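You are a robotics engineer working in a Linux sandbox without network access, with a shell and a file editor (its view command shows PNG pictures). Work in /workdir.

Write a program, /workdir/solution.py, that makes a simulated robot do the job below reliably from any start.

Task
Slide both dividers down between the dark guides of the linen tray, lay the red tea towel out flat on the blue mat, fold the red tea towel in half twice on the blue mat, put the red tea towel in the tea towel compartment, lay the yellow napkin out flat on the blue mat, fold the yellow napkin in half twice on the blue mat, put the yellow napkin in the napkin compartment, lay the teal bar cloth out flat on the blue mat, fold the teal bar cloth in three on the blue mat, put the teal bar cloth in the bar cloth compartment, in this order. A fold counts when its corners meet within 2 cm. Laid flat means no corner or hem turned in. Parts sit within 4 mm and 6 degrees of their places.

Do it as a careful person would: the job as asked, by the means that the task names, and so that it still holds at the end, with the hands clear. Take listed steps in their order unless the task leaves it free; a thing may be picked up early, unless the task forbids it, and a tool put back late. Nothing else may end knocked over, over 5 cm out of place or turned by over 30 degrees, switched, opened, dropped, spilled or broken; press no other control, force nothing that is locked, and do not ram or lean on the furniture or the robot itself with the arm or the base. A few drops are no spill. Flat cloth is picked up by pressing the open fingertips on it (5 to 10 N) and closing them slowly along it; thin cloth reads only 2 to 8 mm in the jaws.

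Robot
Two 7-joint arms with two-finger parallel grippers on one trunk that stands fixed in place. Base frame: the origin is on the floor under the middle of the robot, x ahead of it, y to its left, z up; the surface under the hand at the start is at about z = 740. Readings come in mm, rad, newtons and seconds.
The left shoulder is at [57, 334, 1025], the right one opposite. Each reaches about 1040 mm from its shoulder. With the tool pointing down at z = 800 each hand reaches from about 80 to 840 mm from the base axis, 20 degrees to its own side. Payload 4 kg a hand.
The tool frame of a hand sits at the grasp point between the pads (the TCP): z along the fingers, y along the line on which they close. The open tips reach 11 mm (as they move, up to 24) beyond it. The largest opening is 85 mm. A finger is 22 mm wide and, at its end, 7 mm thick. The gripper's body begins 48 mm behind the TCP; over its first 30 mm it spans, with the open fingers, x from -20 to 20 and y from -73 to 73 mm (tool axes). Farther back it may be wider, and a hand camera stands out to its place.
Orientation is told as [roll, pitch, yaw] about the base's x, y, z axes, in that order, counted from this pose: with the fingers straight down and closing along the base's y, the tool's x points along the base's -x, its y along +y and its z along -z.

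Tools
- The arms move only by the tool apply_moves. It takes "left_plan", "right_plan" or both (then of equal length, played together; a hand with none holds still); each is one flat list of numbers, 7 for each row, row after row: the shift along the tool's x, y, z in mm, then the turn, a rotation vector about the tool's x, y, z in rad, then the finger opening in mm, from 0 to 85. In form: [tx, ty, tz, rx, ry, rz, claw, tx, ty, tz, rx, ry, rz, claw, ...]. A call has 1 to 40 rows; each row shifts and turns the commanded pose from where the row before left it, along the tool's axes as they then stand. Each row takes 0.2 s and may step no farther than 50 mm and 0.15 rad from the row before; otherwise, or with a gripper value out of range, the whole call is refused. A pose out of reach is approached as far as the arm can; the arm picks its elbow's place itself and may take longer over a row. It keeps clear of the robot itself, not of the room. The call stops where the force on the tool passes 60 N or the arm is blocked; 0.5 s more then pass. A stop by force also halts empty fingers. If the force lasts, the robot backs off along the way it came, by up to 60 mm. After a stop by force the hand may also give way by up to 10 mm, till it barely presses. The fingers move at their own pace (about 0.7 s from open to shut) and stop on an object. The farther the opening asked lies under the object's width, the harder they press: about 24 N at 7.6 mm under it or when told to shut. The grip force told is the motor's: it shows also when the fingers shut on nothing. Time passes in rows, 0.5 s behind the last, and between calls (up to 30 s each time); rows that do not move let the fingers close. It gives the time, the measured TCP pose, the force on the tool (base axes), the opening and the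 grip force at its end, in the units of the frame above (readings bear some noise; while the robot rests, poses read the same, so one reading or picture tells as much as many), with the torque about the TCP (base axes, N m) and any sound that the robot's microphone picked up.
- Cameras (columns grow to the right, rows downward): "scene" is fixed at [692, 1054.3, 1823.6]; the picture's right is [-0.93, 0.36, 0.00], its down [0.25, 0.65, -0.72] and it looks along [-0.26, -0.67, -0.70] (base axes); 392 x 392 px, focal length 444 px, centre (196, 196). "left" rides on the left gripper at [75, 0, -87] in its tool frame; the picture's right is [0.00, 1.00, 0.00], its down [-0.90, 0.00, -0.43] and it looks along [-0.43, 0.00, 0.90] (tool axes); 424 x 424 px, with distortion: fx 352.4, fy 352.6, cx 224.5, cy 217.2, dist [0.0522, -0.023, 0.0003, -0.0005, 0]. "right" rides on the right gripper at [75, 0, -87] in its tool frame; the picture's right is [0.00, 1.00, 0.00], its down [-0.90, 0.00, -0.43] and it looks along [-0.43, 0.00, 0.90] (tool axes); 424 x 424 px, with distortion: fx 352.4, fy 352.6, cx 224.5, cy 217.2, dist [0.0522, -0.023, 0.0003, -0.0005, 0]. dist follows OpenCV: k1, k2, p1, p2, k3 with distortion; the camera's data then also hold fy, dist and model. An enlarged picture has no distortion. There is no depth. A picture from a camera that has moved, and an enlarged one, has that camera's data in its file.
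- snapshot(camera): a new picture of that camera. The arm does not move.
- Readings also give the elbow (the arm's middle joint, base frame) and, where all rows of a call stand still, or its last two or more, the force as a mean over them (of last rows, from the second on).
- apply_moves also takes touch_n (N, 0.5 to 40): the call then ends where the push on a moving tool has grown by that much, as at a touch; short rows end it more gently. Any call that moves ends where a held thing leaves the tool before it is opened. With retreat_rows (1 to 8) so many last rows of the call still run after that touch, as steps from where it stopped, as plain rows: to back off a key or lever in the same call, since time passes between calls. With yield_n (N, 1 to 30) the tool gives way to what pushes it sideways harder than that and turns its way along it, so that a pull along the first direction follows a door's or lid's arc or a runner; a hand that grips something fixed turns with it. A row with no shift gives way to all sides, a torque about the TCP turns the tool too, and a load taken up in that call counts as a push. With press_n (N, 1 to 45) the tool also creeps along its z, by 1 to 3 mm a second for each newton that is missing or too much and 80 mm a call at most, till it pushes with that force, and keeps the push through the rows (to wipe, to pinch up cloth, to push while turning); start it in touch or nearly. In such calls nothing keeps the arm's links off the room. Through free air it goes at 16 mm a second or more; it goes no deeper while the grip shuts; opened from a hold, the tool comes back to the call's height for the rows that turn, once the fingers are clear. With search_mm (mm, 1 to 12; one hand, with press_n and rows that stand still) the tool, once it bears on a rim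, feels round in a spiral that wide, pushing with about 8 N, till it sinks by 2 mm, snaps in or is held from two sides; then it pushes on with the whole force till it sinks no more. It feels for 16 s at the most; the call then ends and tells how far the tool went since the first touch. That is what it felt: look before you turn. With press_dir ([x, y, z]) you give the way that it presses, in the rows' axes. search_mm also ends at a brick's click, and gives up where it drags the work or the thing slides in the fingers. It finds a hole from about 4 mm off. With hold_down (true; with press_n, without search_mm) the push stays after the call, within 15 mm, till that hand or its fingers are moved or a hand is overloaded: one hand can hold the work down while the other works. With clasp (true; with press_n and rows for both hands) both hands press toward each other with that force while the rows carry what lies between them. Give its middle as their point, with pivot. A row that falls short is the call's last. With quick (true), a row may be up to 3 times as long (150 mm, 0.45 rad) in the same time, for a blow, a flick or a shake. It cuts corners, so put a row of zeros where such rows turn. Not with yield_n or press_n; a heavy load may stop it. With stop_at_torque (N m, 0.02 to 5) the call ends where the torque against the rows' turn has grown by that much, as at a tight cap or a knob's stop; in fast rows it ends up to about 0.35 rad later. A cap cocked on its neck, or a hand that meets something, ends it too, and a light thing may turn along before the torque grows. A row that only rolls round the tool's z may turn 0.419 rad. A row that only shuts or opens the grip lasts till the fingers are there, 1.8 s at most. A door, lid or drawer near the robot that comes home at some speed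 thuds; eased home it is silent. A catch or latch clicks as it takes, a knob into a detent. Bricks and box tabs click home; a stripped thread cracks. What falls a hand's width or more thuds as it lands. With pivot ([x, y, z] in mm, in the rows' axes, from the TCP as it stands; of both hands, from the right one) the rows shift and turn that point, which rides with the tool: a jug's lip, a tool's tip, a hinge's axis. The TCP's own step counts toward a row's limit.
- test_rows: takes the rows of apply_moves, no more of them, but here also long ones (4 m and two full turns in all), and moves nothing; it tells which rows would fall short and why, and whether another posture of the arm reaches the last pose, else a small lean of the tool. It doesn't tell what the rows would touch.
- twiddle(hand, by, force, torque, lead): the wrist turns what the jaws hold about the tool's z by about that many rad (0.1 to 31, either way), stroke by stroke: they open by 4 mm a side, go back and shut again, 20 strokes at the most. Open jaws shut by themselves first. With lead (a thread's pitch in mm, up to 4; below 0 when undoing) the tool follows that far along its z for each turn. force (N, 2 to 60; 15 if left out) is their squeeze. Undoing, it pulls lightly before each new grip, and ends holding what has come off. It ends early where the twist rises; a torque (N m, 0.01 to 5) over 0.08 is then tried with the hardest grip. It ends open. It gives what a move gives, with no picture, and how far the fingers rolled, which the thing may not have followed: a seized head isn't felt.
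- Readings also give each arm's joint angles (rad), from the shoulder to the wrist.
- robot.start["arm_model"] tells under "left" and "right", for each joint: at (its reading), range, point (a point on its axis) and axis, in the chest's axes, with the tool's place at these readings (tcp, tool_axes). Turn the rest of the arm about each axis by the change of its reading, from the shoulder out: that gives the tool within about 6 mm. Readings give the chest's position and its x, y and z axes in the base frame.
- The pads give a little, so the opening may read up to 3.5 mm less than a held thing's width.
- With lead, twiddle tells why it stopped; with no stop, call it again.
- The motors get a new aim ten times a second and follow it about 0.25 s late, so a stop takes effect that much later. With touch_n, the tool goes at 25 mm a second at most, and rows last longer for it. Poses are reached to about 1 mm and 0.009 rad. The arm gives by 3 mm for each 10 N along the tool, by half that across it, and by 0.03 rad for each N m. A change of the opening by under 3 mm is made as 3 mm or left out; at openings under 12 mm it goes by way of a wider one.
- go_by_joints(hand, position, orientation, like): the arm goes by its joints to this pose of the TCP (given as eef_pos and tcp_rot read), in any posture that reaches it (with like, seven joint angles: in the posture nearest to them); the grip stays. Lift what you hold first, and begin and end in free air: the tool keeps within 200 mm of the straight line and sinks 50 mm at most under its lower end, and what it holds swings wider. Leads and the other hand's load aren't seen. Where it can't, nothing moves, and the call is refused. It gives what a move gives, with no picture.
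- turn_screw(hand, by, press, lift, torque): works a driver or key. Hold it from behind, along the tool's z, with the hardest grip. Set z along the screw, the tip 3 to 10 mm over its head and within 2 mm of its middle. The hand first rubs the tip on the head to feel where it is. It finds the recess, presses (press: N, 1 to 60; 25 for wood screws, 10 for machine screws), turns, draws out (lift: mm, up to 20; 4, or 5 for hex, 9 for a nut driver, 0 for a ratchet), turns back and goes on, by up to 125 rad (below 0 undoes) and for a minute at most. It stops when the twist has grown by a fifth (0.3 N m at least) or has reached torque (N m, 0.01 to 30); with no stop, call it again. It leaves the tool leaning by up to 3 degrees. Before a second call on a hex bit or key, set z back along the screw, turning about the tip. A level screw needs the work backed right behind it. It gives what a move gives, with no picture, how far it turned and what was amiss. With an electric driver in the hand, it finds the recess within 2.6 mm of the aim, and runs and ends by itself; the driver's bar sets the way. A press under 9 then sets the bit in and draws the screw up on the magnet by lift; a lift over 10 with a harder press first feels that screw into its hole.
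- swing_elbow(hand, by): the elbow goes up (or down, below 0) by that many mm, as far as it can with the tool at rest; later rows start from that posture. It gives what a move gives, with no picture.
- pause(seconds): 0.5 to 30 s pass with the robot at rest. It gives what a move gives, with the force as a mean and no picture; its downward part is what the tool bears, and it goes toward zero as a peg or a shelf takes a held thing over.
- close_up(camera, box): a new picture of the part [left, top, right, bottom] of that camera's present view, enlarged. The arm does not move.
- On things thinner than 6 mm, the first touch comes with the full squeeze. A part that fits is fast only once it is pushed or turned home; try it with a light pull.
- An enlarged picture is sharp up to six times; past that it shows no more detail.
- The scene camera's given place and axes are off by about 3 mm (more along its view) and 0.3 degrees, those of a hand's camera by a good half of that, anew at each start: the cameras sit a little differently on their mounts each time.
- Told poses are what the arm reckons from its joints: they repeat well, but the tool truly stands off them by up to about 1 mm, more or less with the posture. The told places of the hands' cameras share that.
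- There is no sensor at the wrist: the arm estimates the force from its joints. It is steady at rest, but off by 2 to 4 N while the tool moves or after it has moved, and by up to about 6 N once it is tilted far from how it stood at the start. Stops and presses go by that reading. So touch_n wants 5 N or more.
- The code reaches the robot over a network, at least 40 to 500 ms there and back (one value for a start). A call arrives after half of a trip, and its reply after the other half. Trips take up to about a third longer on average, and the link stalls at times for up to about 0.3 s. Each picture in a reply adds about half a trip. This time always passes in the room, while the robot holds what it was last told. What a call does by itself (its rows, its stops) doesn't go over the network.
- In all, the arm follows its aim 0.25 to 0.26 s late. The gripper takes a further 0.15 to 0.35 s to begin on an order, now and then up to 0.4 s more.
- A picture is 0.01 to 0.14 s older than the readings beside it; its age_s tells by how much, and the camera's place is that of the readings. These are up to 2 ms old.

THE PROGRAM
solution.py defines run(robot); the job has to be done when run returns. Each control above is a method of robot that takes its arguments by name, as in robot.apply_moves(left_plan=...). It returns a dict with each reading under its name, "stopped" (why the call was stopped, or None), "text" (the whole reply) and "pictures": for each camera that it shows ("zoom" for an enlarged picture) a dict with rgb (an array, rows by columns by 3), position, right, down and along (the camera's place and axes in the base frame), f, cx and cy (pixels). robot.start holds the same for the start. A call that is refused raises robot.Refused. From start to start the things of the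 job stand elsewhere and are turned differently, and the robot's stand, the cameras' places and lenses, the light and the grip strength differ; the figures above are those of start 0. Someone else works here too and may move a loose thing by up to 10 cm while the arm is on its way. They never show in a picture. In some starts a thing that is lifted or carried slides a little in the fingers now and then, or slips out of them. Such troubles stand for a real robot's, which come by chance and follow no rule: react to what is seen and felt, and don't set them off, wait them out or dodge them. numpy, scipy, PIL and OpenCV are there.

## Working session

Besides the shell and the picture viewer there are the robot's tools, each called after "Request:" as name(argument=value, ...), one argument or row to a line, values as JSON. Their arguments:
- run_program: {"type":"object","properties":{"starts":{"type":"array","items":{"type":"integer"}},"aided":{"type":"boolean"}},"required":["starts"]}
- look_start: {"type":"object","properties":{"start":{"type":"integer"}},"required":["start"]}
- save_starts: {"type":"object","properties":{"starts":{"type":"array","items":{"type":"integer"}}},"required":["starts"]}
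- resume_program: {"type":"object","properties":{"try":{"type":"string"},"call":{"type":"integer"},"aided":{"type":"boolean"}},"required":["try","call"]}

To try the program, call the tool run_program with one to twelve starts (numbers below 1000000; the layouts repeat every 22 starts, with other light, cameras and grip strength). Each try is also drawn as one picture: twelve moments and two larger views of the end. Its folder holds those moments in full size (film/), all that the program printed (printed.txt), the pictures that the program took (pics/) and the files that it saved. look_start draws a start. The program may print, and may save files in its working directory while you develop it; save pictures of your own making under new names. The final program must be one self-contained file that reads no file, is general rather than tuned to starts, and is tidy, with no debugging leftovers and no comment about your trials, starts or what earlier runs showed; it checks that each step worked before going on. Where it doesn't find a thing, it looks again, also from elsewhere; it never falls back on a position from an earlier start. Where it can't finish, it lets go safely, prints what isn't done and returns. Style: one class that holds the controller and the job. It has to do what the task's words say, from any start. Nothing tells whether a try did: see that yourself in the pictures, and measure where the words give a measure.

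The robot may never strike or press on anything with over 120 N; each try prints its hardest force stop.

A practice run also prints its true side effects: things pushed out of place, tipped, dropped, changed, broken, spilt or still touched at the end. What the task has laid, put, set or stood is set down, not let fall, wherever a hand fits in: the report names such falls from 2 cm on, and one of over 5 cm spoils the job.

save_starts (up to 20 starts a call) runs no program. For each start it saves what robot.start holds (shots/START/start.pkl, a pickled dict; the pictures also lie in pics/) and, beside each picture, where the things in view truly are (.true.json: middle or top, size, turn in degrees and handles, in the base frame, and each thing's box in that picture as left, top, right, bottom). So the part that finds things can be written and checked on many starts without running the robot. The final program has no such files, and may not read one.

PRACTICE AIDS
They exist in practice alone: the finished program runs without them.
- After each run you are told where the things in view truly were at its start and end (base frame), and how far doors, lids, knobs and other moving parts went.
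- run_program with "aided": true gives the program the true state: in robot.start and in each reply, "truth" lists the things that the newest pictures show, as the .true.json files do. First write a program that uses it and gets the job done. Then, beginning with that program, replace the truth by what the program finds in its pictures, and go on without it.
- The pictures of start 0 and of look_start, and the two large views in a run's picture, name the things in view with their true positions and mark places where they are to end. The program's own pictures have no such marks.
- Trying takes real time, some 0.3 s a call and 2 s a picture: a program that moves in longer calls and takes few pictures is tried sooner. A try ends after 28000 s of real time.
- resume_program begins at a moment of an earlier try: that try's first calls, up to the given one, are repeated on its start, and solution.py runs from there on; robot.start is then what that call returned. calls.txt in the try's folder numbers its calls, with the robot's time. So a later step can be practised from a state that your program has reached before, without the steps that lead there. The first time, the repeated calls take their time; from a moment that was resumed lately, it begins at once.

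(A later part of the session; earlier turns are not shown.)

Request:
run_program(
  starts=[156,157,158,159,160,161,162,163,164,165,166,167],
  aided=true,
)

```text
start 156: the program ran to its end; ended at 1091 s after 495 calls; force stops 0; side effects: check towel is still touched; picture: runs/077_start156/film.png
truly, at the start (base frame, mm): bamboo divider middle [711.0, -56.0, 766.0], turned -65.0 degrees; bamboo divider middle [757.0, -36.0, 766.0], turned -65.0 degrees; red tea towel middle [654.0, 419.0, 755.0], its own corners [[726.0, 487.0, 741.0], [770.0, 435.0, 741.0], [736.0, 329.0, 741.0], [550.0, 465.0, 743.0]], 25% lying open; blue mat top [440.0, 10.0, 742.0], turned -90.0 degrees; tea towel compartment top [676.0, -410.0, 748.0], turned -90.0 degrees; yellow napkin middle [379.0, 402.0, 758.0], its own corners [[377.0, 485.0, 741.0], [338.0, 364.0, 742.0], [397.0, 299.0, 754.0], [420.0, 491.0, 741.0]], 28% lying open; napkin compartment top [495.0, -410.0, 748.0], turned -90.0 degrees; teal bar cloth middle [728.0, 152.0, 765.0], its own corners [[793.0, 160.0, 744.0], [719.0, 97.0, 745.0], [790.0, 155.0, 766.0], [673.0, 250.0, 743.0]], 24% lying open; bar cloth compartment top [344.0, -410.0, 748.0], turned -90.0 degrees; bamboo linen tray middle [525.0, -410.0, 764.0], turned -90.0 degrees; divider rest middle [734.0, -46.0, 750.0], turned -65.0 degrees
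truly, at the end (base frame, mm): bamboo divider middle [586.0, -408.0, 768.0], turned -90.0 degrees; bamboo divider middle [405.0, -408.0, 768.0], turned -90.0 degrees; red tea towel middle [438.0, -25.0, 1018.0], its own corners [[441.0, -1.0, 1281.0], [396.0, -1.0, 1038.0], [393.0, -78.0, 787.0], [421.0, 62.0, 879.0]], 9% lying open; blue mat top [440.0, 10.0, 742.0], turned -90.0 degrees; tea towel compartment top [676.0, -410.0, 748.0], turned -90.0 degrees; yellow napkin middle [379.0, 402.0, 758.0], its own corners [[377.0, 485.0, 741.0], [338.0, 364.0, 742.0], [397.0, 299.0, 754.0], [420.0, 491.0, 741.0]], 28% lying open; napkin compartment top [495.0, -410.0, 748.0], turned -90.0 degrees; teal bar cloth middle [728.0, 152.0, 765.0], its own corners [[793.0, 160.0, 744.0], [719.0, 97.0, 745.0], [790.0, 155.0, 767.0], [673.0, 250.0, 743.0]], 24% lying open; bar cloth compartment top [344.0, -410.0, 748.0], turned -90.0 degrees; divider rest middle [735.0, -45.0, 750.0], turned -66.0 degrees

start 157: the program ran to its end; ended at 1113 s after 564 calls; force stops 0; side effects: none; picture: runs/077_start157/film.png
truly, at the start (base frame, mm): bamboo divider middle [692.0, -176.0, 766.0], turned -81.0 degrees; bamboo divider middle [742.0, -168.0, 766.0], turned -81.0 degrees; red tea towel middle [682.0, 337.0, 759.0], its own corners [[765.0, 388.0, 741.0], [808.0, 345.0, 741.0], [750.0, 287.0, 741.0], [547.0, 354.0, 741.0]], 26% lying open; blue mat top [440.0, -90.0, 742.0], turned -90.0 degrees; tea towel compartment top [676.0, -510.0, 748.0], turned -90.0 degrees; yellow napkin middle [405.0, 322.0, 756.0], its own corners [[330.0, 390.0, 741.0], [383.0, 275.0, 743.0], [509.0, 236.0, 741.0], [401.0, 430.0, 742.0]], 36% lying open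; napkin compartment top [495.0, -510.0, 748.0], turned -90.0 degrees; teal bar cloth middle [761.0, 68.0, 761.0], its own corners [[820.0, 80.0, 750.0], [759.0, -16.0, 745.0], [827.0, 65.0, 754.0], [681.0, 166.0, 743.0]], 25% lying open; bar cloth compartment top [344.0, -510.0, 748.0], turned -90.0 degrees; bamboo linen tray middle [525.0, -510.0, 764.0], turned -90.0 degrees; divider rest middle [717.0, -172.0, 750.0], turned -81.0 degrees
truly, at the end (base frame, mm): bamboo divider middle [586.0, -508.0, 768.0], turned 90.0 degrees; bamboo divider middle [405.0, -508.0, 768.0], turned 90.0 degrees; red tea towel middle [682.0, 337.0, 759.0], its own corners [[765.0, 388.0, 741.0], [808.0, 345.0, 741.0], [750.0, 287.0, 741.0], [547.0, 354.0, 741.0]], 26% lying open; blue mat top [440.0, -90.0, 742.0], turned -90.0 degrees; tea towel compartment top [676.0, -510.0, 748.0], turned -90.0 degrees; yellow napkin middle [423.0, -10.0, 744.0], its own corners [[554.0, 126.0, 746.0], [559.0, -135.0, 743.0], [293.0, -155.0, 743.0], [327.0, 85.0, 743.0]], 95% lying open; napkin compartment top [495.0, -510.0, 748.0], turned -90.0 degrees; teal bar cloth middle [761.0, 68.0, 761.0], its own corners [[820.0, 80.0, 750.0], [759.0, -16.0, 745.0], [827.0, 65.0, 754.0], [681.0, 166.0, 743.0]], 25% lying open; bar cloth compartment top [344.0, -510.0, 748.0], turned -90.0 degrees; divider rest middle [717.0, -172.0, 750.0], turned -81.0 degrees

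start 158: the program ran to its end; ended at 1367 s after 510 calls; force stops 0; side effects: none; picture: runs/077_start158/film.png
truly, at the start (base frame, mm): bamboo divider middle [699.0, -155.0, 766.0], turned -109.0 degrees; bamboo divider middle [747.0, -171.0, 766.0], turned -109.0 degrees; red tea towel middle [635.0, 327.0, 758.0], its own corners [[724.0, 353.0, 741.0], [736.0, 281.0, 741.0], [690.0, 246.0, 743.0], [520.0, 373.0, 741.0]], 23% lying open; blue mat top [440.0, -90.0, 742.0], turned -90.0 degrees; tea towel compartment top [676.0, -510.0, 748.0], turned -90.0 degrees; yellow napkin middle [360.0, 354.0, 754.0], its own corners [[301.0, 429.0, 741.0], [333.0, 314.0, 742.0], [389.0, 319.0, 777.0], [365.0, 485.0, 741.0]], 38% lying open; napkin compartment top [495.0, -510.0, 748.0], turned -90.0 degrees; teal bar cloth middle [730.0, 55.0, 764.0], its own corners [[795.0, 49.0, 744.0], [712.0, 0.0, 745.0], [790.0, 42.0, 764.0], [703.0, 166.0, 744.0]], 25% lying open; bar cloth compartment top [344.0, -510.0, 748.0], turned -90.0 degrees; divider rest middle [723.0, -163.0, 750.0], turned -109.0 degrees; bamboo linen tray middle [525.0, -510.0, 764.0], turned -90.0 degrees
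truly, at the end (base frame, mm): bamboo divider middle [586.0, -508.0, 768.0], turned 90.0 degrees; bamboo divider middle [405.0, -508.0, 768.0], turned -90.0 degrees; red tea towel middle [676.0, -500.0, 755.0], its own corners [[633.0, -616.0, 749.0], [632.0, -615.0, 751.0], [629.0, -603.0, 752.0], [614.0, -590.0, 753.0]], 25% lying open; blue mat top [440.0, -90.0, 742.0], turned -90.0 degrees; tea towel compartment top [676.0, -509.0, 748.0], turned -90.0 degrees; yellow napkin middle [360.0, 354.0, 754.0], its own corners [[301.0, 429.0, 741.0], [333.0, 314.0, 742.0], [389.0, 319.0, 777.0], [365.0, 485.0, 741.0]], 38% lying open; napkin compartment top [495.0, -510.0, 748.0], turned -90.0 degrees; teal bar cloth middle [730.0, 55.0, 763.0], its own corners [[795.0, 49.0, 744.0], [712.0, 0.0, 745.0], [790.0, 43.0, 764.0], [703.0, 166.0, 744.0]], 25% lying open; bar cloth compartment top [344.0, -510.0, 748.0], turned -90.0 degrees; bamboo linen tray middle [525.0, -510.0, 764.0], turned -90.0 degrees

start 159: the program ran to its end; ended at 1029 s after 496 calls; force stops 0; side effects: none; picture: runs/077_start159/film.png
truly, at the start (base frame, mm): bamboo divider middle [714.0, -142.0, 766.0], turned -99.0 degrees; bamboo divider middle [763.0, -150.0, 766.0], turned -99.0 degrees; red tea towel middle [634.0, 351.0, 758.0], its own corners [[725.0, 367.0, 741.0], [753.0, 306.0, 741.0], [673.0, 256.0, 741.0], [524.0, 395.0, 741.0]], 24% lying open; blue mat top [440.0, -90.0, 742.0], turned -90.0 degrees; tea towel compartment top [676.0, -510.0, 748.0], turned -90.0 degrees; yellow napkin middle [363.0, 344.0, 756.0], its own corners [[308.0, 414.0, 741.0], [327.0, 292.0, 743.0], [379.0, 293.0, 763.0], [418.0, 431.0, 741.0]], 30% lying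 open; napkin compartment top [495.0, -510.0, 748.0], turned -90.0 degrees; teal bar cloth middle [735.0, 51.0, 767.0], its own corners [[800.0, 75.0, 743.0], [723.0, 1.0, 744.0], [797.0, 62.0, 783.0], [684.0, 157.0, 743.0]], 27% lying open; bar cloth compartment top [344.0, -510.0, 748.0], turned -90.0 degrees; divider rest middle [739.0, -146.0, 750.0], turned -99.0 degrees; bamboo linen tray middle [525.0, -510.0, 764.0], turned -90.0 degrees
truly, at the end (base frame, mm): bamboo divider middle [586.0, -507.0, 768.0], turned 90.0 degrees; bamboo divider middle [406.0, -508.0, 768.0], turned -90.0 degrees; red tea towel middle [634.0, 351.0, 758.0], its own corners [[725.0, 367.0, 741.0], [753.0, 306.0, 741.0], [673.0, 256.0, 741.0], [524.0, 395.0, 741.0]], 24% lying open; blue mat top [440.0, -90.0, 742.0], turned -90.0 degrees; tea towel compartment top [676.0, -508.0, 748.0], turned -90.0 degrees; yellow napkin middle [500.0, -447.0, 753.0], its own corners [[421.0, -506.0, 751.0], [420.0, -505.0, 749.0], [435.0, -501.0, 751.0], [438.0, -495.0, 751.0]], 26% lying open; napkin compartment top [495.0, -509.0, 748.0], turned -90.0 degrees; teal bar cloth middle [347.0, -511.0, 758.0], its own corners [[392.0, -626.0, 751.0], [372.0, -388.0, 751.0], [311.0, -390.0, 762.0], [306.0, -630.0, 763.0]], 33% lying open; bar cloth compartment top [344.0, -509.0, 748.0], turned -90.0 degrees; bamboo linen tray middle [525.0, -509.0, 764.0], turned -90.0 degrees

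start 160: the program ran to its end; ended at 206 s after 120 calls; force stops 0; side effects: linen tray tipped; linen tray on the floor; linen tray was pushed out of place; picture: runs/077_start160/film.png
truly, at the start (base frame, mm): bamboo divider middle [695.0, 100.0, 766.0], turned -96.0 degrees; bamboo divider middle [745.0, 95.0, 766.0], turned -96.0 degrees; red tea towel middle [673.0, 631.0, 757.0], its own corners [[758.0, 675.0, 741.0], [796.0, 627.0, 741.0], [730.0, 548.0, 741.0], [534.0, 645.0, 741.0]], 26% lying open; blue mat top [440.0, 210.0, 742.0], turned -90.0 degrees; tea towel compartment top [676.0, -210.0, 748.0], turned -90.0 degrees; yellow napkin middle [354.0, 641.0, 756.0], its own corners [[327.0, 733.0, 741.0], [307.0, 609.0, 742.0], [457.0, 544.0, 741.0], [392.0, 754.0, 743.0]], 37% lying open; napkin compartment top [495.0, -210.0, 748.0], turned -90.0 degrees; teal bar cloth middle [753.0, 364.0, 764.0], its own corners [[821.0, 357.0, 744.0], [735.0, 313.0, 745.0], [816.0, 349.0, 772.0], [729.0, 476.0, 743.0]], 26% lying open; bar cloth compartment top [344.0, -210.0, 748.0], turned -90.0 degrees; bamboo linen tray middle [525.0, -210.0, 764.0], turned -90.0 degrees
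truly, at the end (base frame, mm): bamboo divider middle [721.0, 94.0, 763.0], turned -95.0 degrees; bamboo divider middle [440.0, 116.0, 762.0], turned 90.0 degrees; red tea towel middle [673.0, 631.0, 757.0], its own corners [[758.0, 675.0, 741.0], [796.0, 627.0, 741.0], [730.0, 548.0, 741.0], [534.0, 645.0, 741.0]], 26% lying open; blue mat top [440.0, 210.0, 742.0], turned -90.0 degrees; yellow napkin middle [354.0, 641.0, 756.0], its own corners [[327.0, 733.0, 741.0], [307.0, 609.0, 742.0], [457.0, 544.0, 741.0], [392.0, 754.0, 743.0]], 37% lying open; teal bar cloth middle [753.0, 364.0, 764.0], its own corners [[821.0, 357.0, 744.0], [735.0, 313.0, 745.0], [816.0, 349.0, 772.0], [729.0, 476.0, 743.0]], 26% lying open
EXC Stuck('the linen tray is not to be seen')

start 161: the program ran to its end; ended at 946 s after 484 calls; force stops 0; side effects: none; picture: runs/077_start161/film.png
truly, at the start (base frame, mm): bamboo divider middle [719.0, -91.0, 766.0], turned -89.0 degrees; bamboo divider middle [769.0, -90.0, 766.0], turned -89.0 degrees; red tea towel middle [657.0, 391.0, 756.0], its own corners [[744.0, 446.0, 741.0], [776.0, 400.0, 747.0], [711.0, 297.0, 741.0], [520.0, 413.0, 741.0]], 26% lying open; blue mat top [490.0, -40.0, 742.0], turned -90.0 degrees; tea towel compartment top [726.0, -460.0, 748.0], turned -90.0 degrees; yellow napkin middle [386.0, 358.0, 754.0], its own corners [[361.0, 448.0, 741.0], [349.0, 322.0, 742.0], [443.0, 237.0, 741.0], [426.0, 473.0, 741.0]], 37% lying open; napkin compartment top [545.0, -460.0, 748.0], turned -90.0 degrees; teal bar cloth middle [807.0, 102.0, 762.0], its own corners [[868.0, 118.0, 743.0], [797.0, 28.0, 744.0], [870.0, 92.0, 747.0], [754.0, 225.0, 744.0]], 26% lying open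; bar cloth compartment top [394.0, -460.0, 748.0], turned -90.0 degrees; divider rest middle [744.0, -91.0, 750.0], turned -89.0 degrees; bamboo linen tray middle [575.0, -460.0, 764.0], turned -90.0 degrees
truly, at the end (base frame, mm): bamboo divider middle [636.0, -458.0, 768.0], turned -90.0 degrees; bamboo divider middle [455.0, -458.0, 768.0], turned -90.0 degrees; red tea towel middle [443.0, -14.0, 747.0], its own corners [[387.0, 195.0, 746.0], [379.0, 191.0, 743.0], [384.0, -222.0, 743.0], [389.0, -217.0, 745.0]], 48% lying open; blue mat top [490.0, -40.0, 742.0], turned -90.0 degrees; tea towel compartment top [726.0, -460.0, 748.0], turned -90.0 degrees; yellow napkin middle [386.0, 358.0, 754.0], its own corners [[361.0, 448.0, 741.0], [349.0, 322.0, 742.0], [443.0, 237.0, 741.0], [426.0, 473.0, 741.0]], 37% lying open; napkin compartment top [545.0, -459.0, 748.0], turned -90.0 degrees; teal bar cloth middle [805.0, 102.0, 761.0], its own corners [[868.0, 118.0, 743.0], [797.0, 28.0, 744.0], [870.0, 89.0, 747.0], [754.0, 225.0, 744.0]], 27% lying open; bar cloth compartment top [394.0, -459.0, 748.0], turned -90.0 degrees; divider rest middle [742.0, -91.0, 750.0], turned -89.0 degrees

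start 162: the program ran to its end; ended at 884 s after 492 calls; force stops 0; side effects: none; picture: runs/077_start162/film.png
truly, at the start (base frame, mm): bamboo divider middle [677.0, -122.0, 766.0], turned -85.0 degrees; bamboo divider middle [727.0, -118.0, 766.0], turned -85.0 degrees; red tea towel middle [688.0, 349.0, 758.0], its own corners [[764.0, 408.0, 741.0], [805.0, 365.0, 745.0], [734.0, 301.0, 754.0], [554.0, 365.0, 741.0]], 25% lying open; blue mat top [440.0, -40.0, 742.0], turned -90.0 degrees; tea towel compartment top [676.0, -460.0, 748.0], turned -90.0 degrees; yellow napkin middle [404.0, 351.0, 757.0], its own corners [[381.0, 439.0, 741.0], [351.0, 309.0, 742.0], [431.0, 243.0, 742.0], [447.0, 455.0, 742.0]], 33% lying open; napkin compartment top [495.0, -460.0, 748.0], turned -90.0 degrees; teal bar cloth middle [732.0, 127.0, 763.0], its own corners [[790.0, 148.0, 743.0], [723.0, 70.0, 743.0], [797.0, 123.0, 754.0], [692.0, 239.0, 746.0]], 26% lying open; bar cloth compartment top [344.0, -460.0, 748.0], turned -90.0 degrees; divider rest middle [702.0, -120.0, 750.0], turned -85.0 degrees; bamboo linen tray middle [525.0, -460.0, 764.0], turned -90.0 degrees
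truly, at the end (base frame, mm): bamboo divider middle [586.0, -458.0, 768.0], turned 90.0 degrees; bamboo divider middle [405.0, -458.0, 768.0], turned 90.0 degrees; red tea towel middle [688.0, 349.0, 758.0], its own corners [[764.0, 408.0, 741.0], [805.0, 365.0, 745.0], [734.0, 301.0, 754.0], [554.0, 365.0, 741.0]], 25% lying open; blue mat top [440.0, -40.0, 742.0], turned -90.0 degrees; tea towel compartment top [676.0, -459.0, 748.0], turned -90.0 degrees; yellow napkin middle [492.0, -399.0, 757.0], its own corners [[424.0, -444.0, 751.0], [429.0, -457.0, 749.0], [426.0, -461.0, 752.0], [440.0, -463.0, 764.0]], 23% lying open; napkin compartment top [495.0, -460.0, 748.0], turned -90.0 degrees; teal bar cloth middle [732.0, 127.0, 763.0], its own corners [[790.0, 148.0, 743.0], [723.0, 70.0, 743.0], [797.0, 123.0, 754.0], [692.0, 239.0, 746.0]], 26% lying open; bar cloth compartment top [344.0, -460.0, 748.0], turned -90.0 degrees; bamboo linen tray middle [525.0, -460.0, 764.0], turned -90.0 degrees

start 163: the program ran to its end; ended at 1040 s after 551 calls; force stops 0; side effects: check towel is still touched; picture: runs/077_start163/film.png
truly, at the start (base frame, mm): bamboo divider middle [666.0, -57.0, 766.0], turned -90.0 degrees; bamboo divider middle [716.0, -57.0, 766.0], turned -90.0 degrees; red tea towel middle [699.0, 417.0, 757.0], its own corners [[768.0, 482.0, 741.0], [818.0, 433.0, 756.0], [770.0, 338.0, 741.0], [577.0, 389.0, 747.0]], 23% lying open; blue mat top [440.0, 10.0, 742.0], turned -90.0 degrees; tea towel compartment top [676.0, -410.0, 748.0], turned -90.0 degrees; yellow napkin middle [418.0, 394.0, 755.0], its own corners [[352.0, 459.0, 741.0], [391.0, 345.0, 742.0], [505.0, 291.0, 741.0], [457.0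, 522.0, 741.0]], 38% lying open; napkin compartment top [495.0, -410.0, 748.0], turned -90.0 degrees; teal bar cloth middle [738.0, 157.0, 761.0], its own corners [[797.0, 169.0, 753.0], [738.0, 81.0, 747.0], [804.0, 145.0, 747.0], [666.0, 253.0, 744.0]], 26% lying open; bar cloth compartment top [344.0, -410.0, 748.0], turned -90.0 degrees; divider rest middle [691.0, -57.0, 750.0], turned -90.0 degrees; bamboo linen tray middle [525.0, -410.0, 764.0], turned -90.0 degrees
truly, at the end (base frame, mm): bamboo divider middle [586.0, -408.0, 768.0], turned 90.0 degrees; bamboo divider middle [404.0, -407.0, 768.0], turned -90.0 degrees; red tea towel middle [438.0, -20.0, 1021.0], its own corners [[439.0, 3.0, 1284.0], [429.0, 85.0, 1020.0], [394.0, 7.0, 792.0], [526.0, -55.0, 897.0]], 9% lying open; blue mat top [440.0, 10.0, 742.0], turned -90.0 degrees; tea towel compartment top [676.0, -409.0, 748.0], turned -90.0 degrees; yellow napkin middle [418.0, 394.0, 755.0], its own corners [[352.0, 459.0, 741.0], [391.0, 345.0, 742.0], [505.0, 291.0, 741.0], [457.0, 522.0, 741.0]], 38% lying open; napkin compartment top [495.0, -409.0, 748.0], turned -90.0 degrees; teal bar cloth middle [738.0, 157.0, 761.0], its own corners [[797.0, 169.0, 753.0], [738.0, 81.0, 747.0], [804.0, 145.0, 747.0], [666.0, 253.0, 744.0]], 26% lying open; bar cloth compartment top [344.0, -409.0, 748.0], turned -90.0 degrees; divider rest middle [691.0, -57.0, 750.0], turned -90.0 degrees

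start 164: the program ran to its end; ended at 758 s after 419 calls; force stops 0; side effects: none; picture: runs/077_start164/film.png
truly, at the start (base frame, mm): bamboo divider middle [738.0, -247.0, 766.0], turned -92.0 degrees; bamboo divider middle [788.0, -248.0, 766.0], turned -92.0 degrees; red tea towel middle [638.0, 249.0, 757.0], its own corners [[732.0, 296.0, 741.0], [762.0, 239.0, 745.0], [671.0, 126.0, 741.0], [484.0, 271.0, 745.0]], 26% lying open; blue mat top [490.0, -140.0, 742.0], turned -90.0 degrees; tea towel compartment top [726.0, -560.0, 748.0], turned -90.0 degrees; yellow napkin middle [391.0, 241.0, 755.0], its own corners [[360.0, 334.0, 741.0], [354.0, 203.0, 741.0], [439.0, 118.0, 741.0], [437.0, 353.0, 741.0]], 36% lying open; napkin compartment top [545.0, -560.0, 748.0], turned -90.0 degrees; teal bar cloth middle [782.0, 27.0, 763.0], its own corners [[840.0, 48.0, 743.0], [773.0, -30.0, 743.0], [847.0, 23.0, 754.0], [742.0, 139.0, 746.0]], 26% lying open; bar cloth compartment top [394.0, -560.0, 748.0], turned -90.0 degrees; bamboo linen tray middle [575.0, -560.0, 764.0], turned -90.0 degrees; divider rest middle [763.0, -247.0, 750.0], turned -92.0 degrees
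truly, at the end (base frame, mm): bamboo divider middle [457.0, -414.0, 808.0], turned -39.0 degrees; bamboo divider middle [630.0, -557.0, 768.0], turned -91.0 degrees; red tea towel middle [638.0, 249.0, 757.0], its own corners [[732.0, 296.0, 741.0], [762.0, 239.0, 745.0], [671.0, 126.0, 741.0], [484.0, 271.0, 745.0]], 26% lying open; blue mat top [490.0, -140.0, 742.0], turned -90.0 degrees; tea towel compartment top [721.0, -560.0, 748.0], turned -91.0 degrees; yellow napkin middle [391.0, 241.0, 755.0], its own corners [[360.0, 334.0, 741.0], [354.0, 203.0, 741.0], [439.0, 118.0, 741.0], [437.0, 353.0, 741.0]], 36% lying open; teal bar cloth middle [782.0, 27.0, 763.0], its own corners [[840.0, 48.0, 743.0], [773.0, -30.0, 743.0], [847.0, 23.0, 754.0], [742.0, 139.0, 746.0]], 26% lying open; bar cloth compartment top [389.0, -556.0, 748.0], turned -91.0 degrees
EXC Stuck('a divider is not to be seen')

start 165: the program ran to its end; ended at 1001 s after 513 calls; force stops 0; side effects: none; picture: runs/077_start165/film.png
truly, at the start (base frame, mm): bamboo divider middle [675.0, -34.0, 766.0], turned -95.0 degrees; bamboo divider middle [725.0, -39.0, 766.0], turned -95.0 degrees; red tea towel middle [659.0, 399.0, 756.0], its own corners [[733.0, 463.0, 741.0], [771.0, 413.0, 741.0], [734.0, 328.0, 744.0], [523.0, 409.0, 741.0]], 25% lying open; blue mat top [440.0, 10.0, 742.0], turned -90.0 degrees; tea towel compartment top [676.0, -410.0, 748.0], turned -90.0 degrees; yellow napkin middle [340.0, 385.0, 756.0], its own corners [[298.0, 452.0, 741.0], [294.0, 324.0, 743.0], [390.0, 268.0, 744.0], [398.0, 448.0, 741.0]], 34% lying open; napkin compartment top [495.0, -410.0, 748.0], turned -90.0 degrees; teal bar cloth middle [730.0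, 153.0, 767.0], its own corners [[789.0, 167.0, 744.0], [705.0, 96.0, 744.0], [777.0, 131.0, 778.0], [678.0, 249.0, 743.0]], 25% lying open; bar cloth compartment top [344.0, -410.0, 748.0], turned -90.0 degrees; bamboo linen tray middle [525.0, -410.0, 764.0], turned -90.0 degrees
truly, at the end (base frame, mm): bamboo divider middle [587.0, -404.0, 768.0], turned 90.0 degrees; bamboo divider middle [405.0, -405.0, 768.0], turned -90.0 degrees; red tea towel middle [465.0, 56.0, 754.0], its own corners [[411.0, -9.0, 743.0], [417.0, -19.0, 743.0], [416.0, 6.0, 743.0], [415.0, 7.0, 745.0]], 20% lying open; blue mat top [440.0, 10.0, 742.0], turned -90.0 degrees; tea towel compartment top [676.0, -406.0, 748.0], turned -90.0 degrees; yellow napkin middle [340.0, 385.0, 756.0], its own corners [[298.0, 452.0, 741.0], [293.0, 324.0, 743.0], [390.0, 268.0, 744.0], [398.0, 448.0, 741.0]], 34% lying open; napkin compartment top [495.0, -406.0, 748.0], turned -90.0 degrees; teal bar cloth middle [723.0, 153.0, 764.0], its own corners [[791.0, 164.0, 744.0], [699.0, 97.0, 745.0], [748.0, 131.0, 794.0], [678.0, 249.0, 743.0]], 28% lying open; bar cloth compartment top [344.0, -406.0, 748.0], turned -90.0 degrees; divider rest middle [700.0, -37.0, 750.0], turned -95.0 degrees

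start 166: the program ran to its end; ended at 990 s after 554 calls; force stops 0; side effects: none; picture: runs/077_start166/film.png
truly, at the start (base frame, mm): bamboo divider middle [672.0, -78.0, 766.0], turned -89.0 degrees; bamboo divider middle [722.0, -77.0, 766.0], turned -89.0 degrees; red tea towel middle [633.0, 453.0, 757.0], its own corners [[698.0, 509.0, 741.0], [743.0, 468.0, 751.0], [677.0, 361.0, 749.0], [502.0, 474.0, 741.0]], 23% lying open; blue mat top [440.0, 10.0, 742.0], turned -90.0 degrees; tea towel compartment top [676.0, -410.0, 748.0], turned -90.0 degrees; yellow napkin middle [364.0, 359.0, 756.0], its own corners [[343.0, 455.0, 741.0], [328.0, 322.0, 741.0], [381.0, 238.0, 756.0], [426.0, 463.0, 741.0]], 34% lying open; napkin compartment top [495.0, -410.0, 748.0], turned -90.0 degrees; teal bar cloth middle [695.0, 179.0, 762.0], its own corners [[758.0, 196.0, 744.0], [694.0, 97.0, 746.0], [751.0, 162.0, 762.0], [639.0, 281.0, 744.0]], 27% lying open; bar cloth compartment top [344.0, -410.0, 748.0], turned -90.0 degrees; divider rest middle [697.0, -78.0, 750.0], turned -89.0 degrees; bamboo linen tray middle [525.0, -410.0, 764.0], turned -90.0 degrees
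truly, at the end (base frame, mm): bamboo divider middle [586.0, -408.0, 768.0], turned 90.0 degrees; bamboo divider middle [405.0, -408.0, 768.0], turned -90.0 degrees; red tea towel middle [633.0, 453.0, 757.0], its own corners [[698.0, 509.0, 741.0], [743.0, 468.0, 751.0], [677.0, 361.0, 749.0], [502.0, 474.0, 741.0]], 23% lying open; blue mat top [440.0, 10.0, 742.0], turned -90.0 degrees; tea towel compartment top [676.0, -410.0, 748.0], turned -90.0 degrees; yellow napkin middle [497.0, -359.0, 754.0], its own corners [[439.0, -417.0, 754.0], [438.0, -423.0, 749.0], [442.0, -432.0, 749.0], [429.0, -416.0, 749.0]], 25% lying open; napkin compartment top [495.0, -410.0, 748.0], turned -90.0 degrees; teal bar cloth middle [354.0, -409.0, 762.0], its own corners [[400.0, -516.0, 783.0], [319.0, -531.0, 754.0], [307.0, -291.0, 756.0], [400.0, -290.0, 751.0]], 36% lying open; bar cloth compartment top [344.0, -410.0, 748.0], turned -90.0 degrees; bamboo linen tray middle [525.0, -410.0, 764.0], turned -90.0 degrees

start 167: the program ran to its end; ended at 1111 s after 594 calls; force stops 0; side effects: none; picture: runs/077_start167/film.png
truly, at the start (base frame, mm): bamboo divider middle [725.0, -168.0, 766.0], turned -80.0 degrees; bamboo divider middle [774.0, -160.0, 766.0], turned -80.0 degrees; red tea towel middle [662.0, 315.0, 758.0], its own corners [[751.0, 336.0, 741.0], [758.0, 265.0, 741.0], [698.0, 208.0, 741.0], [553.0, 363.0, 750.0]], 23% lying open; blue mat top [440.0, -90.0, 742.0], turned -90.0 degrees; tea towel compartment top [676.0, -510.0, 748.0], turned -90.0 degrees; yellow napkin middle [368.0, 321.0, 756.0], its own corners [[320.0, 402.0, 741.0], [333.0, 264.0, 742.0], [401.0, 288.0, 784.0], [410.0, 398.0, 741.0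]], 32% lying open; napkin compartment top [495.0, -510.0, 748.0], turned -90.0 degrees; teal bar cloth middle [751.0, 57.0, 762.0], its own corners [[815.0, 68.0, 744.0], [734.0, -24.0, 747.0], [804.0, 39.0, 770.0], [702.0, 164.0, 743.0]], 26% lying open; bar cloth compartment top [344.0, -510.0, 748.0], turned -90.0 degrees; divider rest middle [749.0, -164.0, 750.0], turned -80.0 degrees
truly, at the end (base frame, mm): bamboo divider middle [587.0, -504.0, 768.0], turned -91.0 degrees; bamboo divider middle [439.0, -55.0, 762.0], turned -91.0 degrees; red tea towel middle [662.0, 315.0, 758.0], its own corners [[751.0, 336.0, 741.0], [758.0, 265.0, 741.0], [698.0, 208.0, 741.0], [553.0, 363.0, 750.0]], 23% lying open; blue mat top [440.0, -90.0, 742.0], turned -90.0 degrees; tea towel compartment top [677.0, -507.0, 748.0], turned -91.0 degrees; yellow napkin middle [368.0, 321.0, 756.0], its own corners [[320.0, 402.0, 741.0], [333.0, 264.0, 742.0], [401.0, 288.0, 784.0], [410.0, 398.0, 741.0]], 32% lying open; napkin compartment top [496.0, -504.0, 748.0], turned -91.0 degrees; teal bar cloth middle [751.0, 56.0, 762.0], its own corners [[815.0, 68.0, 744.0], [734.0, -24.0, 748.0], [804.0, 38.0, 770.0], [702.0, 164.0, 743.0]], 26% lying open; bar cloth compartment top [345.0, -501.0, 748.0], turned -91.0 degrees; divider rest middle [748.0, -164.0, 750.0], turned -80.0 degrees
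EXC Stuck('a divider does not go between its guides')
```

```bash
cd /workdir; cut -c1-260 runs/077_start160/log.txt | sed -n '1,400p' | grep -v "^.\{17\}    \. apply [0-9]*  l" | tail -n 110 | head -90
```

```text
[  1     5    3]     . go_by 0  l[ 400  400 1067] w85.2 F[-0.8 -1.2 -0.6] j[-0.3  0.1 -0.1  1.7  0.   1.4 -1.4]
[  2     9    6]     . go_by 0  r[ 400 -400 1067] w85.2 F[ 1.7  2.4 -0.8] j[-0.3  0.1 -0.1  1.7  0.   1.4 -1.4]
[  2     9    6] > find_mat
[  7    17   15]     . apply 14 {'press_n': 8} l[441 303 766] w20.4 F[-1.7  1.3  8.3] j[-0.   0.7 -0.1  2.1  0.2  0.4 -1.8] r[442 125 766] w20.0 F[-1.5 -2.5  8.6] j[ 0.7  1.  -0.3  1.3  0.3  0.9 -2.6] M[-0.18  0.03  0.12] R[ 2. -2.] G0.3 M[-0.25  0.27  0.02] R
[ 20    35   36] > tray_at [ 523.61 -210.04]
[ 24    46   46] < tray_at [ 525.27 -209.98  764.      0.      0.      0.  ]
[ 25    46   47] > fit_divider 60.50
[ 25    46   47] > tray_has_moved
[ 26    46   47] < tray_has_moved False
[ 33    56   57] > dividers_in <pic> [317.83 375.88]
[ 33    56   57] < dividers_in []
[ 41    68   69] > dividers_in <pic> [746.91 101.62]
[ 41    68   70] < dividers_in [[745.12  92.85 766.     1.48   0.     0.  ], [695.22  99.14 766.     1.48   0.     0.  ]]
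[ 41    68   70] > take_divider right [695.22  99.14 766.     1.48   0.     0.  ] [695.22  99.14 768.    -4.8   -0.04  -0.4 ]
[ 44    74   75]     . apply 2  r[694  90 821] w25.6 F[ 2.   2.8 -1.8] j[ 0.4  1.2 -0.1  0.6 -0.2  1.1 -2. ]
[ 45    77   77]     . apply 6 {'touch_n': 7} r[694  89 791] w25.6 F[ 0.2  2.  -2.2] j[ 0.4  1.2 -0.2  0.7 -0.2  1.1 -2. ] M[-0.16  0.02  0.15] R[   3. -400.] G0.1
[ 46    78   79]     . apply 1  r[694  89 791] w6.0 F[ 0.7  2.3 -2.6] j[ 0.4  1.2 -0.2  0.7 -0.2  1.1 -2. ]
[ 47    80   81]     . apply 4  r[694  90 870] w0.0 F[ 0.2  3.6 -0.8] j[ 0.4  1.1 -0.2  0.6 -0.2  1.2 -2.1] stopped in row 4 (right hand): the held thing left the tool; the commanded pose is now the measured one
[ 47    80   81] < take_divider False
[ 47    80   81] > tray_has_moved
[ 48    80   82] < tray_has_moved False
[ 54    87   89] > dividers_in <pic> [695.22  99.14]
[ 54    87   90] < dividers_in [[711.78  94.27 763.07   1.47   0.     1.56], [745.3   95.17 766.     1.49   0.     0.  ]]
[ 54    87   90] > take_divider right [745.3   95.17 766.     1.49   0.     0.  ] [738.62  15.45 768.    -4.8   -0.03  -0.4 ]
[ 57    93   94]     . apply 2  r[738   6 821] w26.4 F[0.9 3.1 1.1] j[ 0.3  1.2 -0.1  0.6 -0.3  1.2 -1.9]
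[ 58    95   96]     . apply 6 {'touch_n': 7} r[738   6 792] w26.4 F[-0.6  0.6  2.4] j[ 0.3  1.2 -0.1  0.6 -0.3  1.2 -1.9] M[-0.09  0.08  0.26] R[   0. -400.] G0.5
[ 59    97   97]     . apply 1  r[738   6 792] w6.0 F[1.4 1.3 2.3] j[ 0.3  1.2 -0.1  0.6 -0.3  1.2 -1.9]
[ 60    98  100]     . apply 4  r[737   5 868] w6.0 F[0.9 2.4 0.5] j[ 0.3  1.2 -0.1  0.5 -0.3  1.3 -1.9]
[ 60    98  100] < take_divider True
[ 60    98  100] > slide_in [-80, -0.40] [ 585.77 -209.9   768.  ] -1.57
[ 61   105  109]     . apply 28  r[ 586 -120  876] w6.0 F[0.1 0.9 0.2] j[ 0.4  0.9 -0.3  1.1  0.5  1.4  0.8]
[ 62   106  111]     . apply 1  r[ 586 -120  862] w6.0 F[0.  0.3 0.6] j[ 0.4  0.9 -0.3  1.1  0.5  1.4  0.8] heard: thud
[ 62   106  111] > tray_has_moved
[ 63   106  111] < tray_has_moved False
[ 64   108  113]     . apply 5 {'touch_n': 8} r[ 585 -121  838] w6.0 F[-0.7  1.5 -0.7] j[ 0.4  0.9 -0.3  1.1  0.5  1.3  0.8] M[-0.44 -0.02  0.15] R[ -10. -320.] G24.1
[ 65   109  114]     . apply 1  r[ 586 -120  838] w6.0 F[0.5 1.4 0.5] j[ 0.4  0.9 -0.3  1.1  0.5  1.3  0.8]
[ 66   110  116]     . apply 1  r[ 585 -122  838] w6.0 F[1.3 3.5 0.6] j[ 0.4  0.9 -0.3  1.1  0.5  1.3  0.8]
[ 67   111  117]     . apply 1  r[ 586 -124  838] w6.0 F[ 0.   2.9 -1. ] j[ 0.4  0.9 -0.3  1.2  0.5  1.3  0.8]
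[ 68   112  117]     . apply 1  r[ 586 -124  836] w6.0 F[1.6 1.9 0.5] j[ 0.4  0.9 -0.3  1.1  0.5  1.3  0.8]
[ 69   113  118]     . apply 1  r[ 586 -125  839] w6.0 F[1.5 1.1 0.8] j[ 0.4  0.9 -0.3  1.1  0.5  1.3  0.8]
[ 70   114  119]     . apply 1  r[ 585 -128  838] w6.0 F[ 0.4 -0.7 -0.6] j[ 0.4  0.9 -0.3  1.2  0.5  1.3  0.8]
[ 71   114  121]     . apply 1  r[ 586 -128  837] w6.0 F[-0.1  2.2 -1.1] j[ 0.4  0.9 -0.3  1.2  0.5  1.3  0.8]
[ 72   116  122]     . apply 1  r[ 586 -129  838] w6.0 F[ 2.1  0.6 -1.2] j[ 0.4  0.9 -0.3  1.2  0.5  1.3  0.8]
[ 73   116  122]     . apply 1  r[ 586 -130  838] w6.0 F[-0.1  1.8 -2.5] j[ 0.4  0.9 -0.3  1.2  0.6  1.3  0.8]
[ 74   120  126]     . apply 13 {'touch_n': 9} r[ 585 -127  788] w6.0 F[2.  2.1 1.4] j[ 0.4  1.  -0.3  1.1  0.6  1.3  0.7] M[-0.39  0.32  0.  ] R[  -4. -402.] G23.9 stopped in row 13 (right hand): the force on the tool changed by as much as was asked; the comm
[ 75   121  127]     . apply 3 {'press_n': 8} r[ 586 -127  788] w6.0 F[1.5 2.9 7.1] j[ 0.4  1.  -0.3  1.1  0.6  1.3  0.7] M[-0.42  0.36 -0.05] R[  -2. -400.] G23.7
[ 76   123  129]     . apply 1  r[ 586 -127  788] w26.0 F[1.8 2.1 0.6] j[ 0.4  1.  -0.3  1.1  0.6  1.3  0.7]
[ 77   125  131]     . apply 2  r[ 585 -129  843] w26.0 F[0.8 2.4 0.9] j[ 0.4  1.  -0.3  1.1  0.6  1.4  0.8]
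[ 77   125  131] > is_seated [ 585.77 -209.9   768.  ] -1.57
[ 79   131  137]     . apply 11 {'touch_n': 8} r[ 587 -300  806] w0.0 F[1.6 1.1 0.6] j[-0.2  0.8 -0.4  1.5  0.4  0.9  1.2] M[-0.2   0.32  0.08] R[-2.  2.] G20.4
[ 80   132  137]     . apply 2  r[ 587 -300  857] w0.0 F[ 1.   1.5 -0.1] j[-0.2  0.8 -0.5  1.5  0.4  1.   1.2]
[ 80   132  137] < is_seated False
[ 80   132  137] < slide_in False
[ 80   132  137] > tray_has_moved
[ 81   132  138] < tray_has_moved False
[ 87   142  153] RES loose 6.44 [ 581.27 -209.9   768.      1.57    0.      0.  ]
[ 87   142  153] > take_divider right [ 581.27 -209.9   768.      1.57    0.      0.  ] [ 581.27 -209.9   770.     -1.57    0.      0.  ]
[ 90   155  163]     . apply 2  r[ 582 -209  825] w26.0 F[2.4 3.4 0.1] j[-0.1  0.8 -0.6  1.5  0.5  1.   1. ]
[ 91   157  165]     . apply 6 {'touch_n': 7} r[ 580 -210  794] w26.0 F[ 0.9  2.9 -0.9] j[-0.1  0.9 -0.5  1.5  0.5  0.9  1. ] M[-0.32  0.12  0.1 ] R[0. 2.] G0.0
[ 92   158  166]     . apply 1  r[ 580 -210  794] w6.0 F[ 2.5  2.7 -2.2] j[-0.1  0.9 -0.5  1.5  0.5  0.9  0.9]
[ 93   160  168]     . apply 4  r[ 581 -210  872] w6.0 F[ 0.7  1.1 -1.1] j[-0.1  0.8 -0.6  1.4  0.4  1.1  1. ]
[ 93   160  168] < take_divider True
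[ 93   160  168] > stand_divider right [0, 0] [440.08 119.91 762.  ] -1.57
[ 94   163  172]     . apply 9  r[442 120 875] w6.0 F[ 2.1  3.7 -1.8] j[ 0.6  0.9 -0.5  1.2  0.4  1.2  0.4]
[ 95   165  175]     . apply 2  r[440 120 824] w6.0 F[ 0.   1.6 -0.3] j[ 0.6  0.9 -0.5  1.2  0.5  1.1  0.4]
[ 96   167  178]     . apply 9 {'touch_n': 8} r[439 121 796] w6.0 F[-0.6  0.7 -0.1] j[ 0.6  1.  -0.5  1.3  0.5  1.   0.4] M[0.06 0.05 0.08] R[ 0. -4.] G23.6 stopped in row 8 (right hand): the force on the tool changed by as much as was asked; the commanded pos
[ 97   168  180]     . apply 3 {'press_n': 5} r[440 121 796] w6.0 F[-1.3  1.3  4.3] j[ 0.6  1.  -0.5  1.3  0.5  1.   0.4] M[-0.09  0.1   0.05] R[ 2. -4.] G24.0
[ 98   170  182]     . apply 1  r[440 121 796] w30.0 F[0.1 1.4 0.3] j[ 0.6  1.  -0.5  1.3  0.5  1.   0.4]
[ 99   171  183]     . apply 2  r[439 120 853] w30.0 F[ 1.1  1.4 -1.6] j[ 0.6  0.9 -0.5  1.2  0.4  1.1  0.4]
[ 99   171  183] < stand_divider True
[120   206  219] EXC Traceback (most recent call last):
  File "/workdir/dev/dbg.py", line 69, in guarded
    try: f()
         ~^^
  File "solution.py", line 9, in go
    for slot in SLOTS: c.fit_divider(slot)
                       ~~~~~~~~~~~~~^^^^^^
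  File "/workdir/dev/dbg.py", line 46, in g
    try: r = f(*a, **k)
             ~^^^^^^^^^
  File "/workdir/dev/job.py", line 1085, in fit_divider
    self.find_tray()
    ~~~~~~~~~~~~~~^^
  File "/workdir/dev/job.py", line 839, in find_tray
    raise Stuck("the linen tray is not to be seen")
job.Stuck: the linen tray is not to be seen
```

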